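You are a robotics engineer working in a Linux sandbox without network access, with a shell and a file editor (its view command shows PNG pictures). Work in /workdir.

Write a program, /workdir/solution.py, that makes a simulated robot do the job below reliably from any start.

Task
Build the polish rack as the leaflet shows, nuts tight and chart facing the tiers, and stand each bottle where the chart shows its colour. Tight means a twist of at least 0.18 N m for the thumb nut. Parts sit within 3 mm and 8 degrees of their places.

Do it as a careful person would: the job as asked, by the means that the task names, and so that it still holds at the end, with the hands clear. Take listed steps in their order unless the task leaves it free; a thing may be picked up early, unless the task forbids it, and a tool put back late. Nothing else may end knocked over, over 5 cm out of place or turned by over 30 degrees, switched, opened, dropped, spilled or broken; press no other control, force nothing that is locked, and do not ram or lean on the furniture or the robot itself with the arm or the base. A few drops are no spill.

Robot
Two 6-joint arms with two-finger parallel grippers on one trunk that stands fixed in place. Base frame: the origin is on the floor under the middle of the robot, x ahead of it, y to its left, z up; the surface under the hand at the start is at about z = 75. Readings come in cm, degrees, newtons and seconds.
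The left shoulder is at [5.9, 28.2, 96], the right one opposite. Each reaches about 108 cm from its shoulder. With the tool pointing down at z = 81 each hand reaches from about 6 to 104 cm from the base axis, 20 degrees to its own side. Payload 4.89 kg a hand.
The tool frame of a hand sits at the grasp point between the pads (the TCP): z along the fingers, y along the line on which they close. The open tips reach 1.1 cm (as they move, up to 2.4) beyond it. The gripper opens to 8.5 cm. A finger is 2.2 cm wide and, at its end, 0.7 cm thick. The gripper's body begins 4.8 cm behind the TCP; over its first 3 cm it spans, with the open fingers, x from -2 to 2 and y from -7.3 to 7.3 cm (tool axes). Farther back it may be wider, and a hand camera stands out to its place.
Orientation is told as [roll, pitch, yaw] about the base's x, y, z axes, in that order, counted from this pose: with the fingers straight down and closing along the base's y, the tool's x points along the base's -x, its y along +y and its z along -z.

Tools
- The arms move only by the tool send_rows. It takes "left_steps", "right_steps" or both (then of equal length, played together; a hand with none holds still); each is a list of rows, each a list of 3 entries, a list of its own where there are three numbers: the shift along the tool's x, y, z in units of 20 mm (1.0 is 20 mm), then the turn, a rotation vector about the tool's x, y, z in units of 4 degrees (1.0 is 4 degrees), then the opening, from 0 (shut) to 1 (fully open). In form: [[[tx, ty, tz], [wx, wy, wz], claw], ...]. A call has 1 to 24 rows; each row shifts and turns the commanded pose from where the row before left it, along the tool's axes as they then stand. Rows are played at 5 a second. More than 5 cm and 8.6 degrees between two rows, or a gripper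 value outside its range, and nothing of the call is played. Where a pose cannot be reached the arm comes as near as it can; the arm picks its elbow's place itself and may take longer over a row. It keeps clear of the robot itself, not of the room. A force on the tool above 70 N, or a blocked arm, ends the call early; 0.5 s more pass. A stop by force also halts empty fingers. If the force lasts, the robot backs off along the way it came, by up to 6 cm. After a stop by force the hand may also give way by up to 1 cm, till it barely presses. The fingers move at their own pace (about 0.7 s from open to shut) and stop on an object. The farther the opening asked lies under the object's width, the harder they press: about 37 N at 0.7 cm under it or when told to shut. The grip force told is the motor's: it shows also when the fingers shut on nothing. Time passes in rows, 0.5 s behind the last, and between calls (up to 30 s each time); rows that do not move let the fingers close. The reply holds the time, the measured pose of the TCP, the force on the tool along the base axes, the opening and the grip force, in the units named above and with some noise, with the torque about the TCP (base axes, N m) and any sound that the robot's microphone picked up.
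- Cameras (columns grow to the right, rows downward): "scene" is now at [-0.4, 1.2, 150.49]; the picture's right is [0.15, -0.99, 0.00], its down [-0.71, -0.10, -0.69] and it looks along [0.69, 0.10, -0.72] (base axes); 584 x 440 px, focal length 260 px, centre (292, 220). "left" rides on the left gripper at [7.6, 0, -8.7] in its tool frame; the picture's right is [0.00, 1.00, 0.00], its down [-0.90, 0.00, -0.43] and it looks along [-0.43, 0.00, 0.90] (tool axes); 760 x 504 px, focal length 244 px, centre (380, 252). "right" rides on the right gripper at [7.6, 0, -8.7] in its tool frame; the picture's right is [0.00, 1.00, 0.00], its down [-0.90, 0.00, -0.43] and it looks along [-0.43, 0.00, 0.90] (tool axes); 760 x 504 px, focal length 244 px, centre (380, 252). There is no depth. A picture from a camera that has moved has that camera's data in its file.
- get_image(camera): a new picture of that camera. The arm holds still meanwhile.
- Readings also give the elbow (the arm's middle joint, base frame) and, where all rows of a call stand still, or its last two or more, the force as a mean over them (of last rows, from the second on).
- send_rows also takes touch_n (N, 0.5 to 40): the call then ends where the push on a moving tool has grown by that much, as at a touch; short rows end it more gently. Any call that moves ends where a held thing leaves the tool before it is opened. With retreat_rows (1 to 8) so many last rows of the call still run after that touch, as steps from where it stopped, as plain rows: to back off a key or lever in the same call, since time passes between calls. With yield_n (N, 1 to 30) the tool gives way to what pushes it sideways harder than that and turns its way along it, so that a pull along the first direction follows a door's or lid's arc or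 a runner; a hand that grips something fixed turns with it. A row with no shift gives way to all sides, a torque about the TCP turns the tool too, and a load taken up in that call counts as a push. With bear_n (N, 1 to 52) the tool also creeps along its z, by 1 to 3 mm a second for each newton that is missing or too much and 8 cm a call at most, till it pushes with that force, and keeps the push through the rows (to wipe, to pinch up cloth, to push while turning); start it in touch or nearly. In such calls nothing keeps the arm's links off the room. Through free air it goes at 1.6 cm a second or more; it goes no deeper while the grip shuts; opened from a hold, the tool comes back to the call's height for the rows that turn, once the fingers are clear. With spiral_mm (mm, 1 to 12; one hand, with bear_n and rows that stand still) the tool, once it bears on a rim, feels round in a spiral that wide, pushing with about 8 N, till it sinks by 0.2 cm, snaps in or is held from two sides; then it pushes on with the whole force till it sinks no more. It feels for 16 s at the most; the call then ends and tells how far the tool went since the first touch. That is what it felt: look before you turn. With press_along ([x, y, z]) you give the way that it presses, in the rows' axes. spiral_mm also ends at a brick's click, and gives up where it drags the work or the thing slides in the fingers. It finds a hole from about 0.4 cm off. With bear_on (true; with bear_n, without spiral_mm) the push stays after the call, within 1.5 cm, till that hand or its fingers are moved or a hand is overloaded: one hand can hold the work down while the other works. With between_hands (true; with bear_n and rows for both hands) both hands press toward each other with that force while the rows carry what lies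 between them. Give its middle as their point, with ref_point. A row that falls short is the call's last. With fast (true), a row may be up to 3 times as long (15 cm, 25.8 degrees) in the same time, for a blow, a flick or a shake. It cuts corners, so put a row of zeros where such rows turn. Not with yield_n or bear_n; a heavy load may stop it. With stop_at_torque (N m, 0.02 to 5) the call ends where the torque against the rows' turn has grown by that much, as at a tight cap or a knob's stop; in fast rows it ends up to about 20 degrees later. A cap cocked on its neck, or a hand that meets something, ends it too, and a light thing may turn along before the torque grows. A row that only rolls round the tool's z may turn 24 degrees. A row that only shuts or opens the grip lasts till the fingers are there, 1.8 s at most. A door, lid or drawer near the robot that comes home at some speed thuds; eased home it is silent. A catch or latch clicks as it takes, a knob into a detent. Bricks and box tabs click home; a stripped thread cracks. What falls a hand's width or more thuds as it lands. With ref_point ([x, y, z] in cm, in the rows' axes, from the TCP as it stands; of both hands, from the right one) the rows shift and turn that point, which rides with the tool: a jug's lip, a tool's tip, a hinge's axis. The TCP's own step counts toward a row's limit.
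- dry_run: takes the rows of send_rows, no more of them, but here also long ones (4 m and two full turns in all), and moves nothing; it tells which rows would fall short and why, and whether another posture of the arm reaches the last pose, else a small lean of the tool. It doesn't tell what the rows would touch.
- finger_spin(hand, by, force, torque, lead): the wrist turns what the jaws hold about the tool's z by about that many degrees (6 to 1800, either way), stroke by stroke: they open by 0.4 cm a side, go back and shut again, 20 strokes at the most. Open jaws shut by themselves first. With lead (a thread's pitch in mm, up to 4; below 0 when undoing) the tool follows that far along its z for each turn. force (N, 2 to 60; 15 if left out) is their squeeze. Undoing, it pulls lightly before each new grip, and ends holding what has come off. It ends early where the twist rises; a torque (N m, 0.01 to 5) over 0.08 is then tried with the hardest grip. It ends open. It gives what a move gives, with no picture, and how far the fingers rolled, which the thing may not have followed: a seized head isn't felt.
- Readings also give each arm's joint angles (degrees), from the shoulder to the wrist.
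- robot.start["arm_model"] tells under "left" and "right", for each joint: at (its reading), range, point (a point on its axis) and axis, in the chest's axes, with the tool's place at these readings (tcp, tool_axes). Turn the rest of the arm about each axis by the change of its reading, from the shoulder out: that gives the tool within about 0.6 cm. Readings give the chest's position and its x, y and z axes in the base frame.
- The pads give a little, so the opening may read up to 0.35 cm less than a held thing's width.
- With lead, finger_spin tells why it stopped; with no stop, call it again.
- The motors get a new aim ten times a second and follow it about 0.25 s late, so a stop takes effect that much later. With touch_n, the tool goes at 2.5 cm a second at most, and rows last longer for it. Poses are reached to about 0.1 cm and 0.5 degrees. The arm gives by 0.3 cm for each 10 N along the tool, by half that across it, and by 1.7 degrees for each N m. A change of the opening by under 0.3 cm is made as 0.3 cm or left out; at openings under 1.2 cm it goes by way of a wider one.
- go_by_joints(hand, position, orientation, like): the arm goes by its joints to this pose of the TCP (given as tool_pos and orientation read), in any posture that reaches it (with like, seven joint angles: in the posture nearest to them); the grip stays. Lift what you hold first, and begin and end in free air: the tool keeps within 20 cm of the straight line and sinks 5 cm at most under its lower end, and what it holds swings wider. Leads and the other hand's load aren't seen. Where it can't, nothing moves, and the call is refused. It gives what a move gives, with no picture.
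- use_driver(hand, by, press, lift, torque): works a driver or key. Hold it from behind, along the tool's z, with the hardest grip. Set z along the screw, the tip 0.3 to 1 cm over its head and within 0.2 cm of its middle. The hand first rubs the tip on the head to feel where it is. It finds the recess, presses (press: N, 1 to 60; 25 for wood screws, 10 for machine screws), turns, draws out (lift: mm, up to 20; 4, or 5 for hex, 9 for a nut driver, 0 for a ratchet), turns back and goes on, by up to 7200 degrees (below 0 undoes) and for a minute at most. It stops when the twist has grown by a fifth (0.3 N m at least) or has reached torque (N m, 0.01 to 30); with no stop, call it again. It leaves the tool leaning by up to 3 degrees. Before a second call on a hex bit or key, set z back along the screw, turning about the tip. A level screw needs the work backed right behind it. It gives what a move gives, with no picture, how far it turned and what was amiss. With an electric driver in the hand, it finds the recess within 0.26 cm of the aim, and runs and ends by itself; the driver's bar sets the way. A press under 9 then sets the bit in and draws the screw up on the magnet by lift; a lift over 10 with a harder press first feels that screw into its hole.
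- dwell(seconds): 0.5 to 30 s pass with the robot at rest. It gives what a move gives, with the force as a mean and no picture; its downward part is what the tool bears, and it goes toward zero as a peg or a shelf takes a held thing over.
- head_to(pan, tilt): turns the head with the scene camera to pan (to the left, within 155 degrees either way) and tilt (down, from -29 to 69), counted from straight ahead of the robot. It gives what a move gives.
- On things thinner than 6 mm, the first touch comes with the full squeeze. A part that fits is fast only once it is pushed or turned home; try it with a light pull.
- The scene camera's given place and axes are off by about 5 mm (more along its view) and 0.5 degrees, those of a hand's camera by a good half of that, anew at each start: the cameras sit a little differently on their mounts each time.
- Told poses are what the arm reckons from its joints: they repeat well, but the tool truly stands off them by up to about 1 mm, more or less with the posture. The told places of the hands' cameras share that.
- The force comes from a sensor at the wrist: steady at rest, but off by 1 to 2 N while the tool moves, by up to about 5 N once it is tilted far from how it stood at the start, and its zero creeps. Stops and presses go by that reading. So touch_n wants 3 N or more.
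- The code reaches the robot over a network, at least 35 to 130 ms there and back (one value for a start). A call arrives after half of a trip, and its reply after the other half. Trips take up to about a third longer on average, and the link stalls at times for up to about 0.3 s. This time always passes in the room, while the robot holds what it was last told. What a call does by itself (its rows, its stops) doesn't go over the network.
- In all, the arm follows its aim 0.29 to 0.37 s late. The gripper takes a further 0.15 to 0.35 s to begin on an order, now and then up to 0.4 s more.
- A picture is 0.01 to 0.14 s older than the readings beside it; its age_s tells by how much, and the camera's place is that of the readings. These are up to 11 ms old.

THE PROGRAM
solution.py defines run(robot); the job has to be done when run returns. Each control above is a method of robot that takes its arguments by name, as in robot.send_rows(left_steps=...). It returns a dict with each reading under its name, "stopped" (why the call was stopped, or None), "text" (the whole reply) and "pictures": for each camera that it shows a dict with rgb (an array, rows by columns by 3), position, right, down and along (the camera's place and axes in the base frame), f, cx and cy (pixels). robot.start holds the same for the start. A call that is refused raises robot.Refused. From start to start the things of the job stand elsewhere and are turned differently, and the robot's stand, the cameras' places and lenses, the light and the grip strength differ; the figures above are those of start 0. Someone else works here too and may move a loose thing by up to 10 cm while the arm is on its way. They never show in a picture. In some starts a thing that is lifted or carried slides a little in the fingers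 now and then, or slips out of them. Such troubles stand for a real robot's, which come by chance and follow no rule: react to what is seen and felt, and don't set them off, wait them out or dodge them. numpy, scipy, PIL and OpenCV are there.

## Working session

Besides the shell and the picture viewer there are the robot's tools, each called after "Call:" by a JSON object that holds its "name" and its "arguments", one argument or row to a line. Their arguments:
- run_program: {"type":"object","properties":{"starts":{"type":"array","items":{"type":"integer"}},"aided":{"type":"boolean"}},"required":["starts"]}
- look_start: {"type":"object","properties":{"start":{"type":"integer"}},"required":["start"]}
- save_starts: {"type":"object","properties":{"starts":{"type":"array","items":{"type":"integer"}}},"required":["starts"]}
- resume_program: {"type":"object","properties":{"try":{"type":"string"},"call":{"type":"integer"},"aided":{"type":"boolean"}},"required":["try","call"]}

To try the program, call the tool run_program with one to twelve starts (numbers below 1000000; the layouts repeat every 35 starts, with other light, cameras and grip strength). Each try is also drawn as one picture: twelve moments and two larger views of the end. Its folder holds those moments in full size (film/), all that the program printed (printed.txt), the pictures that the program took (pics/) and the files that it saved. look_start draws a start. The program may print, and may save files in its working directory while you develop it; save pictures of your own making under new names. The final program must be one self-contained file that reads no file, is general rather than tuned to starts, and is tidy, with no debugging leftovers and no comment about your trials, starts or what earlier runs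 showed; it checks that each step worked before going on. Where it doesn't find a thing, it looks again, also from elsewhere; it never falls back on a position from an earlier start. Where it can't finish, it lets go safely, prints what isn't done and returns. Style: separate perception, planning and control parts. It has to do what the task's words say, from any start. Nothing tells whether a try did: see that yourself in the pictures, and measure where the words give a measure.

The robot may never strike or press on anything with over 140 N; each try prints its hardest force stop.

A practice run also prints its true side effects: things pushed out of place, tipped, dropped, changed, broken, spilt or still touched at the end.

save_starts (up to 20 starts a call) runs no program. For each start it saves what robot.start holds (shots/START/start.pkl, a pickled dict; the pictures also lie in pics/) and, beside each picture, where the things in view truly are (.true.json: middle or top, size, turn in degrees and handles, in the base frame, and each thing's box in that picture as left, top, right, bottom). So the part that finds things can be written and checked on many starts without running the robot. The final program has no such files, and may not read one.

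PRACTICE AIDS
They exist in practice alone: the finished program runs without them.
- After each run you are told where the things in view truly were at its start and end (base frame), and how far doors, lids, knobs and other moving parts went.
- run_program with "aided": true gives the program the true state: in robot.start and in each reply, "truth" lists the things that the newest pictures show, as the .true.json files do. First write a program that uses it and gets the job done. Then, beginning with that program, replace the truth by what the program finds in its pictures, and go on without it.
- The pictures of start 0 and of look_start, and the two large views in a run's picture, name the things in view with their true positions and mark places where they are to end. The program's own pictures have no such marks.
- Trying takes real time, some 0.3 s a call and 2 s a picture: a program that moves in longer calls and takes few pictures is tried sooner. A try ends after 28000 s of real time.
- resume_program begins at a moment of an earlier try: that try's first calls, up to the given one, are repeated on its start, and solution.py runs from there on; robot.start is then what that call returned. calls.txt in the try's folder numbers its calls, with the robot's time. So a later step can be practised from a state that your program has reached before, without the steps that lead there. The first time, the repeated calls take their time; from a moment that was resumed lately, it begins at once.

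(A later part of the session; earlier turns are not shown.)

```bash
cd /workdir && sed -n 341,670p dev/p4_find.py
```

```text
        others = [*known, *(rival[0] for rival in rivals if rival and rival is not candidates)]
        candidates += [Item(BOTTLE, candidates[0].pose @ END_OVER_END, candidates[0].colour)]
        for item in candidates:
            item.pose = raised(item.pose, max(0, TABLE_Z - lowest_z(item)))
            refine(item, views, others)
        credits = [credit(item, views, others) for item in candidates]
        candidates.insert(0, candidates[int(np.argmax(credits))])
        if max(credits) >= LEAST_CREDIT:
            found.append(candidates[0])
    return found


def warmth_map(views, area):
    """How much warmer in tone than the table most views show each place at the height of the trays."""
    points, layers = area.points(TRAY_Z), []
    for view in views:
        tones = tone_of(view.sample(view.project(points)[0], view.log_rgb)) - view.mount.table_tone
        hidden = ~view.shows(points) | (np.linalg.norm(points - view.eye, axis=-1) > 55)
        layers.append(np.ma.array(tones[..., 0] - tones[..., 1], mask=hidden))
    return np.ma.median(np.ma.array(layers), axis=0).filled(np.nan)


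def find_tray(load, views):
    """The tray under those of the items that stand at its height; None if there is none."""
    marks = [item.middle for item in load if abs(lowest_z(item) - TRAY_Z) < 0.3]
    if not marks:
        return None
    area, reach, leeway = Area(np.mean(marks, axis=0), 30, 30, step=0.3), 62, 38
    warmth = warmth_map(views, area)
    evidence = np.select([np.abs(warmth) < 0.04, (warmth > 0.08) & (warmth < 0.3), np.isfinite(warmth)], [-2, 1, 0.7])
    evidence = cv2.medianBlur(evidence.astype(np.float32), 5)
    for mark in marks:
        evidence[tuple(((mark[:2] - (area.xs[0], area.ys[0])) / area.step).astype(int).clip(0, len(area.xs) - 1))] = 600
    first = len(area.xs) // 2 - leeway
    best_score, best = 3000 + 600 * len(marks), None
    for yaw in range(0, 180, 2):
        corners = transform(turn(Z, yaw), rectangle(*TRAY_HALF, 0))[:, 1::-1] / area.step + reach
        outline = cv2.fillConvexPoly(np.zeros((2 * reach + 1,) * 2, np.float32), corners.round().astype(np.int32), 1)
        scores = cv2.filter2D(evidence, -1, outline)[first:-first, first:-first]
        if scores.max() > best_score:
            row, column = np.add(np.unravel_index(scores.argmax(), scores.shape), first)
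            best_score, best = scores.max(), Item(TRAY, level_pose((area.xs[row], area.ys[column], TRAY_Z), yaw))
    return best


def holders_of(sides):
    """The holders in which these sides stand."""
    return [Item(HOLDER, side.pose) for side in sides if abs(side.place[2] - HOLDER_Z) < 0.3 and tilt_of(side.pose) < 8]


def dot_votes(chart, views, blockers):
    """For each dot of the chart (rows from the bottom, columns from the left), how many pixels show each material."""
    votes = np.zeros((len(DOT_HEIGHTS), len(DOT_YS), len(MATERIALS)))
    for view in views:
        if (unit(view.eye - chart.middle) @ chart.pose[:3, 0]) > -0.3:
            continue
        for (row, z), (column, y) in itertools.product(enumerate(DOT_HEIGHTS), enumerate(DOT_YS)):
            points = transform(chart.pose, (-PANEL_HALF[0], y, z) + ring_points(0.35, 0, 8)[:, ::-1])
            seen = view.shows(points)
            for other in blockers:
                if other is not chart:
                    seen &= ~hidden_by(other, view.eye, points, 0.2)
            np.add.at(votes[row, column], view.sample(view.project(points[seen])[0], view.materials, cv2.INTER_NEAREST), 1)
    return votes


def face_print(chart, views, blockers):
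    """Turns the chart's pose round if its print shows on the other face, or this face shows blank."""
    def painted_share(item):
        votes = dot_votes(item, views, blockers)
        return (votes[..., :len(PAINTS)].sum() + 3) / (votes.sum() + 10)

    turned = Item(CHART, chart.pose @ turn(Z, 180))
    if painted_share(turned) > painted_share(chart):
        chart.pose = turned.pose
        refine(chart, views, blockers)


def read_chart(chart, views, blockers):
    """The chart's colours in rows from the bottom and columns from the left; None unless all are plain to see."""
    votes = dot_votes(chart, views, blockers)[..., :len(PAINTS)].reshape(len(PAINTS), -1)
    dots, paints = linear_sum_assignment(votes, maximize=True)
    if (votes[dots, paints] < np.maximum(6, 0.5 * votes.sum(axis=1))).any():
        return None
    return np.array(list(PAINTS))[paints].reshape(len(DOT_HEIGHTS), -1).tolist()


def textured_points(views):
    """Places of picture features that are found in two views."""
    sift = cv2.SIFT_create(3000, contrastThreshold=0.02)
    features = [(view, *sift.detectAndCompute(view.rgb.mean(axis=2).astype(np.uint8), view.open)) for view in views]
    points = [np.zeros((0, 3))]
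    for (first, spots, looks), (second, other_spots, other_looks) in itertools.combinations(features, 2):
        if min(len(spots), len(other_spots)) < 2:
            continue
        pairs = [best for best, next_best in cv2.BFMatcher().knnMatch(looks, other_looks, k=2)
                 if best.distance < 0.85 * next_best.distance]
        rays = first.rays(np.reshape([spots[pair.queryIdx].pt for pair in pairs], (-1, 2)))
        other_rays = second.rays(np.reshape([other_spots[pair.trainIdx].pt for pair in pairs], (-1, 2)))
        normals, baseline = np.cross(rays, other_rays), second.eye - first.eye
        spread = (normals ** 2).sum(axis=1) + 1e-9
        ranges = (np.cross(baseline, other_rays) * normals).sum(axis=1) / spread
        meet = (np.abs(unit(normals) @ baseline) < 0.4) & (spread > 0.03) & (ranges > 5) & (ranges < 70)
        points.append(first.eye + ranges[meet, None] * rays[meet])
    return np.concatenate(points)


def find_leaflet(views):
    """The leaflet, as the leaning plane that holds most picture features, and the lamp beside it; [] if there is none."""
    points = textured_points(views)
    points = points[(points[:, 2] > TABLE_Z + 2) & (points[:, 2] < TABLE_Z + 35)]
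    if len(points) < 40:
        return []
    groups = []
    for yaw, lean in itertools.product(range(-60, 61, 3), range(15, 46, 3)):
        depths = points @ (turn(Z, yaw) @ turn(Y, lean))[:3, 0]
        near = np.abs(depths[:, None] - depths[None, ::5]) < 0.6
        groups.append(near[:, near.sum(axis=0).argmax()])
    points = points[max(groups, key=np.sum)]
    if len(points) < 40:
        return []
    middle = points.mean(axis=0)
    normal = np.linalg.svd(points - middle, full_matrices=False)[2][2]
    pose = pose_along(middle, Z - normal * normal[2], normal * np.sign(normal[0]))
    across = np.percentile(transform(inverse(pose), points)[:, 1], (3, 97)).mean()
    foot = pose @ shift(0, across, (TABLE_Z - middle[2]) / pose[2, 2])
    return [Item(LEAFLET, foot), Item(LAMP, level_pose(place_of(foot), yaw_of(foot)))]


def calibrate(mount, views, base, parts):
    """Finds how a camera sits on its mount, from its views of the base, which lies on the table, and of other parts."""
    views = [view for view in views if view.mount is mount]
    flat = level_pose((*base.place[:2], TABLE_Z + BASE_HEIGHT), yaw_of(base.pose))
    sightings = []
    for view in nearest_views(base, views, len(views)):
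        seen = Item(BASE, flat)
        fit([seen], [view], [FLAT], (12, *COARSE_TO_FINE))
        if seen.support > 0.7:
            sightings.append((view, view.project(transform(seen.pose, BASE.core))[0]))

    def base_pose(steps):
        return flat @ level_pose((steps[6], steps[7], 0), steps[8])

    def misses(steps):
        mount.error = pose_from_step(steps[:6])
        core = transform(base_pose(steps), BASE.core)
        return np.concatenate([np.sqrt(MOUNT_FREEDOM) @ steps[:6] / 4, steps[6:] / 4,
                               *((view.project(core)[0] - pixels).ravel() for view, pixels in sightings)])

    steps = least_squares(misses, np.zeros(9), loss="soft_l1").x
    mount.error = pose_from_step(steps[:6])
    marks = [Item(BASE, base_pose(steps)), *(Item(part.shape, part.pose) for part in parts)]
    fit(marks, views, [FLAT] + [freedom(1, 1, 1, 2, 2, 3)] * len(parts), (5, *FINE), mount=mount)


def cap_contrast(pose, view):
    """How plainly the end of a bottle's cap shows as an even disc."""
    height, radius = CAP_PROFILE[-1]
    middle = view.project(transform(pose, height * Z))[0]
    spokes = view.project(transform(pose, ring_points(radius, height, 40)))[0] - middle
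    inside, outside = (middle + spokes + offset * unit(spokes) for offset in (-1.8, 1.8))
    shown = view.sample([inside, outside], view.open, cv2.INTER_NEAREST).all(axis=0)
    contrast = np.linalg.norm(view.sample(outside, view.log_rgb) - view.sample(inside, view.log_rgb), axis=1)
    disc = tone_of(view.sample(middle + 0.7 * spokes, view.log_rgb)) * (1, 1, 0.7)
    unevenness = np.linalg.norm(disc - np.median(disc, axis=0), axis=1).mean()
    return np.sqrt(contrast[shown].clip(max=1)).sum() / max(shown.sum(), 16) - unevenness


def cap_sag(pose, view):
    """How far a held bottle, seen from above its cap, has sunk from the pose."""
    sags = np.arange(-0.25, 2.8, 0.05)
    slight = sags < 0.27
    best = np.argmax([cap_contrast(raised(pose, -sag), view) for sag in sags] + 0.12 * slight)
    return 0.0 if slight[best] else sags[best]


def fit_held(item, view, known):
    """Fits a part that lies between the pads; it may have slid along them or swung about their closing line."""
    end_on = item.shape is BOTTLE and angle_between(item.pose[:3, 2], -view.tool[:3, 2]) < 30
    start = raised(item.pose, -cap_sag(item.pose, view)) if end_on else item.pose
    pads = inverse(start) @ view.tool @ shift(z=1.2)
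    others = [other for other in known if other is not item]
    play, proof = (0.02, 0.18) if item.shape is BOTTLE else (0.1, 0.06)
    best = firm = Item(item.shape, start)
    fit([firm], [view], [freedom_about(pads, freedom(play, play / 2, 0.01, 0.1, 0.1, 0.2))], blockers=others)
    if not end_on:
        slides = itertools.product((0, 0.6, 1.2, 1.8, 2.4), (0, -7, 7, -15, 15)) if firm.support < 0.7 else [(0, 0)]
        for sag, swing in slides:
            trial = Item(item.shape, raised(start @ pads @ turn(Y, swing) @ inverse(pads), -sag))
            fit([trial], [view], [freedom_about(pads, freedom(0.4, 0.05, 0.4, 0.1, 4, 0.2))], blockers=others)
            if trial.support > max(best.support + 0.02 * sag, firm.support + proof):
                best = trial
    item.pose, item.support = best.pose, best.support


@functools.cache
def rack_shape(parts):
    """One shape for the parts, each given with its place in the base's axes."""
    rack = Shape("rack", ("wood", "brass", "white", "glare"))
    rack.core = np.concatenate([shape.core + place for shape, place in parts])
    for shape, place in parts:
        edges = shape.edges.copy()
        edges[:, 0] += place
        rack.edges = np.concatenate([rack.edges, edges])
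        rack.boxes += [(low + place, high + place) for low, high in shape.boxes]
        rack.lathes += [(centre + np.multiply(place, (1, 1, 0)), profile + (place[2], 0)) for centre, profile in shape.lathes]
    return rack


class Scene:
    """What is known of the things on the table."""

    PART_COUNTS = {TIER: 3, CHART: 1, SIDE: 2, NUT: 2}

    def __init__(self):
        self.items = []

    def of_shape(self, shape):
        return [item for item in self.items if item.shape is shape]

    def loose(self, shape, colour=""):
        return [item for item in self.of_shape(shape) if item.seat is None and item.colour == colour]

    def without(self, *left_out):
        return [item for item in self.items if item not in left_out]

    @property
    def base(self):
        return self.of_shape(BASE)[0]

    @property
    def built(self):
        return [item for item in self.items if item.seat is not None]

    @property
    def frame(self):
        """The built parts that make up the rack's outline."""
        return [item for item in self.built if item.shape not in ROUND]

    @property
    def lacking_colours(self):
        return [colour for colour in PAINTS if colour not in [item.colour for item in self.items]]

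    def lacking(self, shape):
        return len(self.lacking_colours) if shape is BOTTLE else self.PART_COUNTS[shape] - len(self.of_shape(shape))

    @property
    def is_complete(self):
        return not any(map(self.lacking, (BOTTLE, *self.PART_COUNTS)))

    def find_lacking(self, views, area, shapes=(TIER, CHART, SIDE, BOTTLE, NUT), least_credit=LEAST_CREDIT):
        """Looks in the area for what is not known yet, taking all parts but the bottles to stand upright."""
        for shape in filter(self.lacking, shapes):
            if shape is BOTTLE:
                self.items += find_bottles(self.lacking_colours, views, area, self.items)
            else:
                self.items += find_parts(shape, RESTS[shape], self.lacking(shape), views, area, self.items, least_credit)

    def find_tumbled(self, views, area):
        """Looks in the area for the parts that are not known yet, however they may lie."""
        for shape in filter(self.lacking, FALLS):
            grid = Area(area.centre, *area.half, step=0.25 if shape is NUT else 0.5)
            rests = tumbled_rests(shape, area, self.items)
            self.items += find_parts(shape, rests, self.lacking(shape), views, grid, self.items, FAIR_CREDIT)

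    def update(self, views, area):
        """Forgets what has left its place and looks for all that lacks; returns whether all is known then."""
        self.track_rack(views)
        self.items = self.without(*self.unseen(views))
        self.find_lacking(views, area, least_credit=GOOD_CREDIT)
        self.find_tumbled(views, area)
        self.find_lacking(views, area, least_credit=FAIR_CREDIT)
        return self.is_complete

    def confirm(self, item, views):
        """Fits the item near where it was; returns whether the views, and above all the last one, show it there."""
        refine(item, views, self.items)
        last = sighting(item, views[-1], self.items)
        return credit(item, views, self.items) >= LEAST_CREDIT and (last is None or last >= LEAST_CREDIT)

    def unseen(self, views, built=False):
        """The parts, loose or built in, that the views ought to show in their places but do not."""
        missed = []
        for item in self.items:
            if item.shape not in (BASE, *FIXTURES) and (item.seat is not None) == built:
                near = [view for view in views if np.linalg.norm(view.eye - item.middle) < 45]
                ratings = [rating for view in near if (rating := sighting(item, view, self.items)) is not None]
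                if ratings and max(ratings) < (0.35 if built else 0.2):
                    missed.append(item)
        return missed

    def on_base(self):
        """The loose parts that lie on the base or reach over it."""
        into_base, inner = inverse(self.base.pose), np.subtract(BASE_HALF, 0.3)
        return [item for item in self.items if item.seat is None and item.shape not in FIXTURES
                and (np.abs(transform(into_base, item.points)[:, :2]) < inner).all(axis=1).any()]

    def rack(self):
        return Item(rack_shape(tuple((item.shape, tuple(place_of(item.seat))) for item in self.frame)), self.base.pose)

    def put_rack(self, pose):
        for item in self.built:
            item.pose = pose @ item.seat

    def build_in(self, item, seat):
        item.seat, item.pose = seat, self.base.pose @ seat

    def track_rack(self, views):
        """Fits the rack near where it was; returns whether it is there."""
        rack = self.rack()
        fit([rack], views, [freedom(z=0.1, roll=0.02, pitch=0.02)], blockers=self.without(*self.frame))
        if rack.support > 0.5:
            self.put_rack(rack.pose)
        return rack.support > 0.5

    def find_rack(self, views, area):
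        """Looks for the rack anywhere in the area; returns whether it is found."""
        shape, yaws = self.rack().shape, HALF_TURN - 90 + yaw_of(self.base.pose)
        rests = [(shift(z=TABLE_Z + BASE_HEIGHT), yaws if len(self.frame) == 1 else FULL_TURN)]
        for rack in find_parts(shape, rests, 1, views, area, []):
            self.put_rack(rack.pose)
            return True
        return False
```

```bash
cd /workdir && cat dev/p5_planning.py
```

```text
# =============================================================================
# Planning
# =============================================================================

class Kinematics:
    """One arm's chain of joints, as the robot describes it."""

    def __init__(self, model, chest):
        self.moving = [index for index, (low, high) in enumerate(model["range"]) if high > low]
        self.rest = np.array(model["at"])[self.moving]
        self.limits = np.array(model["range"])[self.moving]
        self.points = transform(chest, np.array(model["point"])[self.moving])
        self.axes = unit(np.array(model["axis"])[self.moving] @ chest[:3, :3].T)
        self.tool = chest @ pose_from_axes(model["tcp"], *model["tool_axes"])

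    def chain(self, joints):
        """The joints' points and axes, and the tool's pose."""
        turns = Rotation.from_rotvec(self.axes * np.radians(joints - self.rest)[:, None]).as_matrix()
        moved, points, axes = np.eye(4), [], []
        for point, axis, rotation in zip(self.points, self.axes, turns):
            points.append(transform(moved, point))
            axes.append(moved[:3, :3] @ axis)
            link = shift(*(point - rotation @ point))
            link[:3, :3] = rotation
            moved = moved @ link
        return np.array(points), np.array(axes), moved @ self.tool

    def solve(self, pose, joints):
        """The joint angles near the given ones that reach the pose; None where there are none."""
        for _ in range(25):
            points, axes, tool = self.chain(joints)
            error = (step_between(tool, pose).reshape(2, 3) @ tool[:3, :3].T * [[1], [30]]).ravel()
            if np.abs(error).max() < 0.1:
                inside = (joints > self.limits[:, 0] + 3) & (joints < self.limits[:, 1] - 3)
                return joints if inside.all() else None
            jacobian = np.vstack([np.cross(axes, place_of(tool) - points).T, 30 * axes.T])
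            step = np.degrees(np.linalg.solve(jacobian.T @ jacobian + np.eye(6), jacobian.T @ error))
            joints = joints + step / max(1, np.abs(step).max() / 25)
        return None

    def link_points(self, joints):
        """Points along the middle of the forearm and of the wrist's three housings, and the wrist's corners."""
        points, _, tool = self.chain(joints)
        corners = points[3], points[4], transform(tool, (0, 0, (points[4] - place_of(tool)) @ tool[:3, 2])), points[5]
        housings = [np.linspace(start - HOUSING_OVERHANG * unit(end - start), end, 6)
                    for start, end in itertools.pairwise(corners)]
        return np.concatenate([np.linspace(points[2], points[3], 12), *housings]), np.array(corners)


ELBOW, LEAST_BEND, MOST_BEND = 2, 22, 146
HOUSING_OVERHANG, LINK_GAP, LEAST_WRIST_X = 3.5, 6.3, 25.0
CARRY_Z = TRAY_Z + BOTTLE_HEIGHT + 2


def swept_points(poses, opening, load=None):
    """The points of a hand, and of its load, at these poses."""
    points = hand_points(round(opening, 1))
    if load is not None:
        points = np.concatenate([points, load])
    return np.concatenate([transform(pose, points) for pose in poses])


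def hand_clearance(poses, opening, obstacles, load=None):
    """The least gap to the obstacles and the table for a hand, with the points of its load, at these poses."""
    swept = swept_points(poses, opening, load)
    return min(clearance(swept, obstacles), swept[:, 2].min() - TABLE_Z)


def lifted_clear(pose, opening, obstacles, load=None, gap=1.2):
    """The pose, raised as far as it takes to keep the gap to the obstacles."""
    while hand_clearance([pose], opening, obstacles, load) < gap:
        pose = raised(pose, 1.0)
    return pose


def tool_pose(position, yaw, lean=(0, 0, 0)):
    """A hand that points down, is turned by yaw and then leant by a rotation vector in radians."""
    return pose_from_step(np.r_[position, lean]) @ turn(Z, yaw) @ POINTING_DOWN


def yaw_and_lean(pose):
    back = -pose[:3, 2]
    lean = unit(np.cross(Z, back)) * np.radians(angle_between(Z, back))
    return yaw_of(pose_from_step(np.r_[0, 0, 0, -lean]) @ pose @ POINTING_DOWN), lean


def line_between(start, end, long_way=False, spacing=4.0, turning=7.5):
    """The poses along a straight move, without the start."""
    (first_yaw, first_lean), (last_yaw, last_lean) = yaw_and_lean(start), yaw_and_lean(end)
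    swing = wrapped(last_yaw - first_yaw)
    if long_way:
        swing -= 360 * np.sign(swing)
    degrees = np.hypot(swing, np.degrees(np.linalg.norm(last_lean - first_lean)))
    count = int(max(1, np.ceil(distance(start, end) / spacing), np.ceil(degrees / turning)))
    return [tool_pose(place_of(start) + share * (place_of(end) - place_of(start)), first_yaw + share * swing,
                      first_lean + share * (last_lean - first_lean)) for share in np.arange(1, count + 1) / count]


def joints_after(kinematics, joints, path, obstacles=()):
    """The joint angles at the path's end; None if the arm cannot follow it or its links would touch something."""
    for pose in path[3:-1:4] + path[-1:]:
        joints = kinematics.solve(pose, joints)
        if joints is None:
            return None
        links, wrist = kinematics.link_points(joints)
        gap = min(clearance(links, obstacles, LINK_GAP), links[:, 2].min() - TABLE_Z)
        if gap < LINK_GAP or wrist[:3, 0].min() < LEAST_WRIST_X:
            return None
    return joints


def joints_at(kinematics, joints, start, goal, obstacles):
    """The joint angles at the goal, if the arm can turn there one way round or the other and stand there; else None."""
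    for long_way in (False, True):
        end = joints_after(kinematics, joints, line_between(start, goal, long_way))
        if end is not None:
            return joints_after(kinematics, end, [goal], obstacles)
    return None


@dataclass
class Route:
    """A way up, the rest of the way, and the joint angles at its end."""
    up: list
    onward: list
    joints: np.ndarray


def plan_hop(kinematics, joints, start, goal, opening, obstacles, load):
    """The lowest route up, across and down that keeps clear of the obstacles; None if there is none."""
    short = np.linalg.norm((place_of(goal) - place_of(start))[:2]) < 10 and turn_between(start, goal) < 30
    at_ends = min(2.0, *(hand_clearance([pose], opening, obstacles, load) - 0.2 for pose in (start, goal)))
    lower, higher = sorted((start[2, 3], goal[2, 3]))
    for height in (lower, *np.arange(lower + 3, higher, 3), *np.arange(higher, higher + 30, 2.0)):
        margin = 2.5 if not short else at_ends if height == lower else max(at_ends, 1.0)
        over_start, over_goal = (raised(pose, max(0.0, height - pose[2, 3])) for pose in (start, goal))
        up = [*line_between(start, over_start), over_start] if distance(start, over_start) > 0.01 else []
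        down = [over_goal, *line_between(over_goal, goal)] if distance(goal, over_goal) > 0.01 else []
        for long_way in (False,) if short else (False, True):
            swept = swept_points(line_between(over_start, over_goal, long_way, spacing=1.5, turning=6.0), opening, load)
            if swept[:, 2].min() < (TABLE_Z + margin if short else CARRY_Z) or clearance(swept, obstacles) < margin:
                break
            across = line_between(over_start, over_goal, long_way, spacing=3.0 if short else 4.0)
            end = joints_after(kinematics, joints, up, obstacles)
            if end is None:
                return None
            for leg in (across, down):
                end = None if end is None else joints_after(kinematics, end, leg, obstacles)
            if end is not None:
                return Route(up, across + down, end)
    return None


def plan_route(kinematics, joints, start, goal, opening, obstacles, load=None):
    """A clear route; near the end of the arm's reach it may lead by gates nearer to the shoulder. None if there is none."""
    def gates(pose):
        ways = unit((kinematics.points[0] - place_of(pose)) * (1, 1, 0)), -X
        poses = [shift(*9 * way) @ pose for way in ways]
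        return [[]] + [[gate] for gate in poses if hand_clearance([gate], opening, obstacles, load) > 0.5]

    for leaving, arriving in sorted(itertools.product(gates(start), gates(goal)), key=lambda pair: len(sum(pair, []))):
        route = None
        for first, second in itertools.pairwise([start, *leaving, *arriving, goal]):
            hop = plan_hop(kinematics, route.joints if route else joints, first, second, opening, obstacles, load)
            route = hop if None in (hop, route) else Route(route.up, [*route.onward, first, *hop.up, *hop.onward], hop.joints)
            if route is None:
                break
        else:
            return route
    return None


@dataclass(frozen=True, eq=False)
class Grasp:
    """The tool's pose in a part's axes, the part's width there, and the opening with which the hand comes."""
    tool: np.ndarray
    width: float
    opening: float
    cost: float


def grasp_at(tips, turned, width, opening, cost=0.0):
    """A grasp with the finger tips at a point; the hand comes from above and closes along y before it is turned."""
    return Grasp(shift(*tips) @ turned @ shift(z=tip_reach(width)) @ POINTING_DOWN, width, opening, cost)


def bottle_grasps():
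    """Grasps on the cap or the body, along the bottle or aslant; a lean below zero is toward the camera."""
    leans = {-12: 0.0, 0: 0.05, 12: 0.2, -25: 0.3, 25: 0.4, -45: 0.6, -60: 0.8, 45: 0.9, 60: 1.0, -75: 1.2, 75: 1.3,
             -90: 1.4, 90: 1.5}
    for lean, cost in leans.items():
        sine, cosine = np.sin(np.radians(abs(lean))), np.cos(np.radians(lean))
        for lowest, radius, beyond, spare, extra in ((4.4, CAP_RADIUS, 0.85, 1.5, 0.0), (4.4, CAP_RADIUS, 0.6, 0.8, 0.6),
                                                     (1.8, BOTTLE_RADIUS, 0.85, 1.0, 1.0)):
            aside = (beyond - 1.1 * cosine) * -np.sign(lean) * (abs(lean) > 30)
            yield grasp_at((aside, 0, lowest + 1.1 * sine), turn(Y, lean), 2 * radius, 2 * radius + spare, cost + extra)


def turning_grasps(shape, point, first, second, width, opening, angles):
    """Grasps that bring a part from one way of lying into another; each is given by what then points up in its axes.

    The hand comes from between the two directions, by the angles from the first, with its tips at the point or as near
    to it as the floor allows.
    """
    closing, points = unit(np.cross(first, second)), surface_points(shape)
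    for angle, sign in itertools.product(angles, (1, -1)):
        back = turn(closing, angle)[:3, :3] @ first
        tips = np.array(point, float)
        for up in (first, second):
            tips += up * max(0, (points @ up).min() + 0.2 + 1.1 * np.linalg.norm(np.cross(back, up)) - tips @ up)
        turned = pose_from_axes((0, 0, 0), np.cross(sign * closing, back), sign * closing, back)
        grasp = grasp_at(tips, turned, width, opening, abs(angle - 45) / 40)
        ways = [shift(*rise * up) @ grasp.tool for up in (first, second) for rise in (0, 2, 4, 7) if back @ up > 0.3]
        if gap_to(Item(shape, np.eye(4)), swept_points(ways, opening)) > 0.1:
            yield grasp


GRASPS = {
    SIDE: [grasp_at((2.0, 0, 5.2), turn(Z, yaw), SIDE_THICKNESS, 3.2, cost) for yaw, cost in ((0, 0.0), (180, 0.6))],
    TIER: [grasp_at((0, y, z), turn(Z, 90), 2 * TIER_HALF[0], opening, abs(y) / 4 + 2 * (z - 0.45) + 0.6 * (5.8 - opening))
           for y in (0, 2.3, -2.3, 4.6, -4.6) for z in (0.45, 0.9) for opening in (5.8, 5.0)],
    CHART: [grasp_at((0, -2 * np.sin(np.radians(lean)), 6.2 + abs(lean) / 50), turn(X, -lean) @ turn(Z, yaw),
                     2 * PANEL_HALF[0], 2.6, abs(lean) / 25)
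            for lean in (0, 20, -20, 35, -35) for yaw in (90, -90)],
    NUT: [grasp_at((0, 0, 0.7), np.eye(4), 2.65, opening, cost) for opening, cost in ((4.0, 0.0), (3.4, 0.5))],
    BOTTLE: list(bottle_grasps()),
}
TURNING_GRASPS = {
    SIDE: [grasp for up in (Y, -Y) for point, width, opening in (((6.9, 0, 10.6), 2.6, 4.2), ((4.6, 0, 6.4), 7.2, 8.4))
           for grasp in turning_grasps(SIDE, point, Z, up, width, opening, (45, 55, 62))],
    TIER: [grasp for up, width in ((Z, 2 * TIER_HALF[0]), (X, TIER_HEIGHT)) for sign in (1, -1)
           for grasp in turning_grasps(TIER, (0, 5, 1), sign * up, Y, width, width + 1.5, (30, 45))],
    CHART: [grasp for fall in FALLS[CHART]
            for grasp in turning_grasps(CHART, (0, 0, 4.5), Z, fall[2, :3], 2 * PANEL_HALF[1], FULL_OPENING, (45, 62, 90))],
    NUT: [grasp for up, z in ((Z, 0.8), (-Z, 1.8))
          for grasp in turning_grasps(NUT, (-0.5, 0, z), up, X, 2.65, 3.8, (32, 45, 60, 90))],
    BOTTLE: [],
}
SPINS = {SIDE: [0], CHART: [0], TIER: [0, 180], NUT: range(0, 360, 15), BOTTLE: range(0, 360, 15)}
NUT_SWING = 45
LIFT, HOVER, STANDOFF = 2.5, 4.0, 5.5
UPRIGHT = np.eye(4)
# A part that cannot be stood upright in one go is first put down in one of these turns.
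HALFWAY = {BOTTLE: [turn(Y, -90)], NUT: [turn(Y, -90)], TIER: [turn(X, 90)], CHART: FALLS[CHART], SIDE: []}


def is_fallen(item):
    return tilt_of(item.pose) > (10 if item.shape in ROUND else 35)


def like_poses(shape, pose):
    """The poses in which a part looks and fits the same; those of a fallen round one begin with a level y axis."""
    if shape in ROUND and 10 < tilt_of(pose) < 170:
        pose = pose_along(place_of(pose), pose[:3, 2], Z)
    return [pose @ turn(Z, spin) for spin in SPINS[shape]]


def backed_off(tool, height):
    """A hand's pose, raised in the plane between its fingers."""
    closing = tool[:3, 1]
    way = Z - closing * closing[2]
    return shift(*way * height / max(way[2], 0.5)) @ tool


def stance_gap(tools, opening, obstacles):
    """The least gap to the obstacles for a hand that comes down to these poses; trays are merely not entered."""
    low = swept_points(tools, opening)
    over_floor = min(low[:, 2].min() - TABLE_Z, clearance(low, [item for item in obstacles if item.shape is TRAY]))
    swept = swept_points([backed_off(tool, height) for tool in tools for height in (0.0, 1.5, 3.0, 5.0)], opening)
    gap = clearance(swept, [item for item in obstacles if item.shape is not TRAY], enough=2.0)
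    return gap if over_floor > 0.15 else min(gap, 2 * over_floor - 0.3)


def hidden_share(item, tool, obstacles):
    """How much of the item the obstacles hide from a hand that hovers over this pose."""
    eye, core = place_of(raised(tool, HOVER) @ CAMERA_IN_TOOL), transform(item.pose, item.shape.core)
    core = np.concatenate([core, core + HOVER * Z])
    tall = [other for other in obstacles if other.shape in (SIDE, CHART, LEAFLET)]
    return np.any([np.zeros(len(core), bool), *(hidden_by(other, eye, core, 0.3) for other in tall)], axis=0).mean()


@dataclass
class Stance:
    """A part's pose as the hand takes or places it, the cost of that, and the arm's joint angles just above."""
    pose: np.ndarray
    cost: float
    joints: np.ndarray


@dataclass(frozen=True)
class Limits:
    """What a transfer has to keep to: the hand's gap to other things, and its lean and swing where it sets down."""
    gap: float = 0.2
    lean: float = 68.0
    swing: int = 0


def best_stance(arm, shape, poses, grasp, obstacles, limits, budget=np.inf):
    """The best of a part's poses for this grasp; None if none is within the budget."""
    rated = []
    for pose in poses:
        tool = pose @ grasp.tool
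        yaw, lean = yaw_and_lean(tool)
        if np.degrees(np.linalg.norm(lean)) < limits.lean and abs(tool[2, 1]) < 0.65:
            rated.append((0.8 * (lean @ lean) + abs(yaw) / 600 + 3 * abs(tool[2, 1]), pose))
    best = None
    for cost, pose in sorted(rated, key=lambda entry: entry[0]):
        if cost >= budget:
            break
        angles = np.linspace(-limits.swing, limits.swing, limits.swing // 9 + 1)
        tools = [pose @ turn(Z, angle) @ grasp.tool for angle in angles]
        gap = stance_gap(tools, grasp.opening, obstacles)
        cost += 3 * np.exp(-2 * gap)
        if gap < limits.gap or cost >= budget:
            continue
        cost += 4 * hidden_share(Item(shape, pose), tools[-1], obstacles)
        joints = joints_at(arm.kinematics, arm.joints, arm.aim, raised(tools[-1], STANDOFF), obstacles)
        if cost >= budget or joints is None or not LEAST_BEND < joints[ELBOW] < MOST_BEND:
            continue
        nearby = line_between(tools[-1], tools[0]), [tools[-1] @ shift(z=-STANDOFF)]
        if all(joints_after(arm.kinematics, joints, path, obstacles) is not None for path in nearby):
            best, budget = Stance(pose, cost, joints), cost - 0.05
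    return best


@dataclass
class Transfer:
    """How a part is taken from one pose to another."""
    grasp: Grasp
    start: np.ndarray
    goal: np.ndarray


def plan_transfer(arm, item, goals, obstacles, limits, tried=()):
    """The best way for the arm to bring the item to one of the goals; None if there is none.

    A grasp counts as worse for each time that it has been tried in vain.
    """
    shape, choices, budget = item.shape, [], 14.0
    starts, goals = like_poses(shape, item.pose), [pose for goal in goals for pose in like_poses(shape, goal)]
    turns_over = is_fallen(item) or any(is_fallen(Item(shape, goal)) for goal in goals)
    for grasp in sorted(GRASPS[shape] + TURNING_GRASPS[shape] * turns_over, key=lambda grasp: grasp.cost):
        cost = grasp.cost + 0.4 * tried.count(grasp) ** 2
        if all(angle_between((goal @ grasp.tool)[:3, 2], -Z) > limits.lean for goal in goals):
            continue
        taking = best_stance(arm, shape, starts, grasp, obstacles, Limits(limits.gap), budget - cost)
        placing = taking and best_stance(arm, shape, goals, grasp, obstacles, limits, budget - cost - taking.cost)
        if placing:
            choices.append((cost + taking.cost + placing.cost, grasp, taking, placing))
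            budget = min(budget, choices[-1][0] + 0.5)
    for _, grasp, taking, placing in sorted(choices, key=lambda choice: choice[0])[:3]:
        lifted, hovering = raised(taking.pose, LIFT), raised(placing.pose @ turn(Z, limits.swing), HOVER + 0.5)
        load = transform(inverse(grasp.tool), surface_points(shape))
        if plan_route(arm.kinematics, taking.joints, lifted @ grasp.tool, hovering @ grasp.tool, grasp.width, obstacles, load):
            return Transfer(grasp, taking.pose, placing.pose)
    return None


def free_spots(shape, rest, tray, obstacles):
    """A few poses on a tray in which a part, resting so, is farthest from other things."""
    solid = [item for item in obstacles if item.shape is not TRAY]
    points = transform(rest, surface_points(shape)[::3])
    is_round = shape in ROUND and abs(rest[2, 2]) > 0.9
    border = 1.5 if shape in (TIER, CHART) else -1.0 if is_round else -3.0
    spots = []
    for x, y in itertools.product(*(np.arange(2.5 - half, half - 2.4, 1.5) for half in TRAY_HALF)):
        for yaw in (0,) if is_round else (0, 90, 180, 270):
            pose = tray.pose @ level_pose((x, y, 0), yaw)
            if (np.abs(transform(level_pose((x, y, 0), yaw), points)[:, :2]) < np.add(TRAY_HALF, border)).all():
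                spots.append((clearance(transform(pose, points), solid, enough=6.0), pose @ rest))
    chosen = []
    for room, spot in sorted(spots, key=lambda entry: -entry[0] + 0.02 * distance(entry[1], shift(62, 0, TRAY_Z))):
        if room > 1.2 and all(distance(spot, other) > 5 or turn_between(spot, other) > 45 for other in chosen):
            chosen.append(spot)
    return chosen[:4 if is_round else 8]


def lookouts(centre, places, side="left"):
    """Hand poses for looking down from places (x, y, height, yaw) about a centre; mirrored for the right hand."""
    sign = 1 if side == "left" else -1
    return [tool_pose((centre[0] + x, centre[1] + sign * y, TABLE_Z + height), sign * yaw) for x, y, height, yaw in places]
```

```bash
cd /workdir && cat dev/p6_control.py
```

```text
# =============================================================================
# Control
# =============================================================================

class Setback(Exception):
    """A step did not come out as meant; it may be tried again."""


class Unfinished(Exception):
    """The job cannot go on."""


# Twists in N m. A weak grip slips on the nut before the wanted twist; then the least one has to be felt.
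WANTED_TWIST, LEAST_TWIST = 0.27, 0.215


class Link:
    """The robot with its newest readings."""

    def __init__(self, robot):
        self.robot = robot
        self.readings = dict(robot.start)

    def call(self, name, **arguments):
        try:
            reply = getattr(self.robot, name)(**arguments)
        except self.robot.Refused as refusal:
            raise Setback(f"the robot refused {name}: {refusal}") from refusal
        self.readings.update(reply)
        return reply


@dataclass(frozen=True)
class Joint:
    """How a part goes into its seat.

    These are the heights over the seat at which it meets its partner and at which it has surely entered, the push (N)
    that it needs, and the widths (mm) of the spirals in which it may be felt round on one grip.
    """
    entry: float
    entered: float
    push: float = 0.0
    spirals: tuple = (3, 5, 7)


JOINTS = {SIDE: Joint(TONGUE_DEPTH, 0.7, 20), TIER: Joint(PEG_HEIGHT, 0.9, 20), CHART: Joint(2.1, 1.6, 15),
          NUT: Joint(NUT_ON_STUD, 1.08), BOTTLE: Joint(SOCKET_DEPTH, 0.4, spirals=(3,)), HOLDER: Joint(TONGUE_DEPTH, 0.7)}


@dataclass
class Load:
    """A held part: the pose from which it was taken, and its pose in the tool's axes, then and now."""
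    item: Item
    grasp: Grasp
    origin: np.ndarray
    first_hold: np.ndarray
    hold: np.ndarray


class Arm:
    """One arm with its gripper and camera."""

    MOST_ROWS = 24
    MOST_STROKES = 40
    SQUEEZE = 1.5

    def __init__(self, link, side):
        self.link, self.side = link, side
        chest = pose_from_axes(link.readings["chest position"], *link.readings["chest axes"])
        self.kinematics = Kinematics(link.readings["arm_model"][side], chest)
        self.mount = Mount()
        self.aim = self.pose
        self.asked_opening = min(self.opening, FULL_OPENING)
        self.load = None

    def reading(self, name):
        return np.array(self.link.readings[f"{self.side}_{name}"], float)

    @property
    def pose(self):
        pose = shift(*self.reading("tool_pos"))
        pose[:3, :3] = Rotation.from_euler("xyz", self.reading("orientation"), degrees=True).as_matrix()
        return pose @ POINTING_DOWN

    @property
    def joints(self):
        return self.reading("joint angles")[self.kinematics.moving]

    @property
    def opening(self):
        return float(self.reading("gripper_width"))

    @property
    def twist(self):
        return float(self.reading("ft_torque")[2])

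    @property
    def holds(self):
        return self.load is not None and -0.42 < self.opening - self.load.grasp.width < 1.5

    @property
    def load_points(self):
        return self.load and transform(self.load.hold, surface_points(self.load.item.shape))

    def look(self):
        return self.view_of(self.link.call("get_image", camera=self.side)["pictures"][self.side])

    def view_of(self, picture):
        return View(picture, self.mount, self.pose, self.opening)

    def follow(self, path, openings=None, **options):
        """Plays the path, with one opening or one for each pose; returns why it was stopped, or None."""
        openings = np.broadcast_to(self.asked_opening if openings is None else openings, len(path))
        for first in range(0, len(path), self.MOST_ROWS):
            part, asked = path[first:first + self.MOST_ROWS], openings[first:first + self.MOST_ROWS].clip(0, FULL_OPENING)
            steps = [step_between(before, after) for before, after in zip([self.aim, *part], part)]
            rows = [[(step[:3] / 2).round(6).tolist(), (np.degrees(step[3:]) / 4).round(6).tolist(), float(share)]
                    for step, share in zip(steps, asked / FULL_OPENING)]
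            stopped = self.link.call("send_rows", **{f"{self.side}_steps": rows}, **options)["stopped"]
            self.asked_opening = float(asked[-1])
            if not stopped and not options and (distance(self.pose, part[-1]) > 0.8 or turn_between(self.pose, part[-1]) > 4):
                stopped = "it fell short"
            self.track_aim(part[-1], trusted=not stopped and "bear_n" not in options)
            if self.load:
                self.load.item.pose = self.pose @ self.load.hold
                if not self.holds:
                    raise Setback(f"the {self.load.item} has slipped out of the fingers")
            if stopped:
                return stopped
        return None

    def track_aim(self, expected, trusted):
        """Keeps track of the commanded pose, about which the measured one scatters."""
        near = distance(expected, self.pose) < 0.25 and turn_between(expected, self.pose) < 1.0
        share = 0.2 if trusted and near else 1.0
        self.aim = expected @ pose_from_step(share * step_between(expected, self.pose))

    def move(self, goal, spacing=4.0, **options):
        return self.follow(line_between(self.aim, goal, spacing=spacing), **options)

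    def rise(self, height, spacing=2.0):
        return self.move(raised(self.aim, height), spacing)

    def route_to(self, goal, obstacles, opening=None):
        obstacles = [item for item in obstacles if not self.load or item is not self.load.item]
        widest = min(max(self.opening, opening or 0), FULL_OPENING)
        if joints_at(self.kinematics, self.joints, self.aim, goal, obstacles) is None:
            return None
        return plan_route(self.kinematics, self.joints, self.aim, goal, widest, obstacles, self.load_points)

    def travel(self, goal, obstacles, opening=None):
        """Goes to the goal on a route that keeps clear of the obstacles."""
        route = self.route_to(goal, obstacles, opening)
        if route is None:
            raise Setback(f"the {self.side} hand has no clear way")
        openings = [self.asked_opening] * len(route.up) + [opening or self.asked_opening] * len(route.onward)
        stopped = self.follow(route.up + route.onward, openings)
        if stopped:
            raise Setback(f"the {self.side} hand did not arrive: {stopped}")
        if opening and abs(self.opening - opening) > 0.3:
            self.set_opening(opening)

    def set_opening(self, opening):
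        self.follow([self.aim], opening)

    def press_down(self, force, rows, **options):
        self.follow([self.aim] * rows, bear_n=force, press_along=(-Z @ self.aim[:3, :3]).tolist(), **options)

    def take(self, item, grasp):
        """Goes straight down to the item, grips it and lifts it a little."""
        tool, above = item.pose @ grasp.tool, self.aim
        self.move(tool, spacing=1.0, touch_n=5)
        x, _, z, _, pitch, _ = step_between(tool, self.pose)
        if np.hypot(x, z) > 0.6:
            self.move(above, spacing=2.0)
            raise Setback(f"the fingers met something on their way to the {item}")
        self.set_opening(grasp.width - self.SQUEEZE)
        if not -0.42 < self.opening - grasp.width < 0.3:
            self.set_opening(grasp.opening)
            self.move(above, spacing=2.0)
            raise Setback(f"the fingers did not shut on the {item}")
        hold = inverse(grasp.tool @ pose_from_step([x, 0, z, 0, pitch, 0]))
        self.load = Load(item, grasp, item.pose, hold, hold)
        self.rise(LIFT, spacing=0.7)

    def height_over(self, pose):
        """How far the held part is above a pose."""
        return float(self.load.item.place[2] - pose[2, 3])

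    def lower_to(self, pose, entry, beyond=0.15, touch=4):
        """Brings the held part over the pose, above its entry, and lowers it; returns whether it has touched."""
        tool = pose @ inverse(self.load.hold)
        above, near = raised(tool, entry + 2.0), raised(tool, entry + 0.4)
        self.move(above, spacing=1.0)
        path = line_between(self.aim, near, spacing=0.5) + line_between(near, raised(tool, -beyond), spacing=0.25)
        return bool(self.follow(path, touch_n=touch))

    def insert(self, seat, joint, spiral):
        """Lowers the held part into its seat and pushes it home; returns whether it has entered."""
        self.lower_to(seat, joint.entry)
        if self.height_over(seat) > joint.entered:
            self.press_down(max(joint.push, 8), 3, spiral_mm=spiral)
        for force in (joint.push, 1.5 * joint.push) if joint.push else ():
            self.press_down(force, 6)
            if not 0.25 < self.height_over(seat) < joint.entered:
                break
        return self.height_over(seat) < joint.entered

    def let_go(self, rise=STANDOFF):
        opening = max(self.load.grasp.opening, self.opening + 0.8)
        self.load = None
        self.set_opening(opening)
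        self.rise(rise)

    def sink(self, depth):
        """Goes down till the hand or its load rests on something, by so much at the most."""
        self.move(raised(self.aim, -depth), spacing=0.3, touch_n=4)

    def weigh(self):
        """The downward force on the tool at rest."""
        self.follow([self.aim] * 4)
        return -float(self.reading("ft_force")[2])

    def start_nut(self, seat):
        """Sets the held nut on its stud and turns it to and fro till it drops on; returns whether it did."""
        free_weight = self.weigh()
        self.lower_to(seat @ turn(Z, NUT_SWING), NUT_ON_STUD, beyond=-0.3)
        for direction in (-1, 1, -1):
            nut = self.aim @ self.load.hold
            self.follow([nut @ turn(Z, direction * angle) @ inverse(self.load.hold)
                         for angle in np.linspace(0, 2 * NUT_SWING, 13)[1:]], bear_n=4)
            if self.height_over(seat) < JOINTS[NUT].entered:
                return True
        return self.is_caught(free_weight)

    def is_caught(self, free_weight):
        """Pulls lightly at the load; if that takes more than its weight, it is let down again."""
        before = self.aim
        self.rise(0.6, spacing=0.2)
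        if self.weigh() < free_weight + 1.8:
            return False
        self.move(before, spacing=0.2)
        return True

    def regrip(self, pose, width, squeeze):
        """Opens the fingers, rolls to the pose and shuts them again."""
        swing = step_between(self.aim, pose)[5]
        count = int(abs(np.degrees(swing)) // 23) + 1
        path = [self.aim @ pose_from_step([0, 0, 0, 0, 0, swing * share]) for share in np.arange(count + 1) / count]
        self.follow([*path, *line_between(path[-1], pose), pose], [width + 0.8] * (len(path) + 1) + [width - squeeze])

    def screw_down(self, nut, grasp):
        """Turns the nut that is at this pose down and tight, and comes away from it."""
        try:
            self.turn_strokes(nut @ grasp.tool, grasp.width)
        finally:
            self.set_opening(grasp.opening)
            self.rise(HOVER + 1.0)

    def turn_strokes(self, middle, width):
        """Turns a nut stroke by stroke, swinging about the middle pose, till it is tight."""
        idle_twists, twists = [], []
        for _ in range(self.MOST_STROKES):
            start = middle @ turn(Z, -NUT_SWING)
            self.regrip(start, width, 0.4)
            if abs(self.opening - width) > 0.35:
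                raise Setback("the nut is not between the fingers")
            idle_twists.append(self.twist)
            stroke = [self.aim @ turn(Z, angle) @ shift(z=THREAD_PITCH * angle / 360)
                      for angle in np.linspace(0, 2 * NUT_SWING, 10)[1:]]
            if not self.follow(stroke, stop_at_torque=0.1):
                middle = middle @ shift(z=THREAD_PITCH * 2 * NUT_SWING / 360)
                continue
            self.regrip(start, width, width)
            twists.append(self.tighten(float(np.median(idle_twists))))
            if max(twists) >= WANTED_TWIST or max(twists) >= LEAST_TWIST and len(twists) > 1:
                return
        raise Setback("the nut does not come tight")

    def tighten(self, idle_twist):
        """Turns the gripped nut on in small steps till it is tight or the swing is used up; returns the most twist felt."""
        twists, turned = [0.0], 0.0
        while max(twists) < WANTED_TWIST and turned < 2 * NUT_SWING - 6:
            step = 3.0 if twists[-1] > 0.08 else 5.0
            turned += step
            self.follow([self.aim @ turn(Z, step)] * 2)
            twists.append(self.twist - idle_twist)
        return max(twists)
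```

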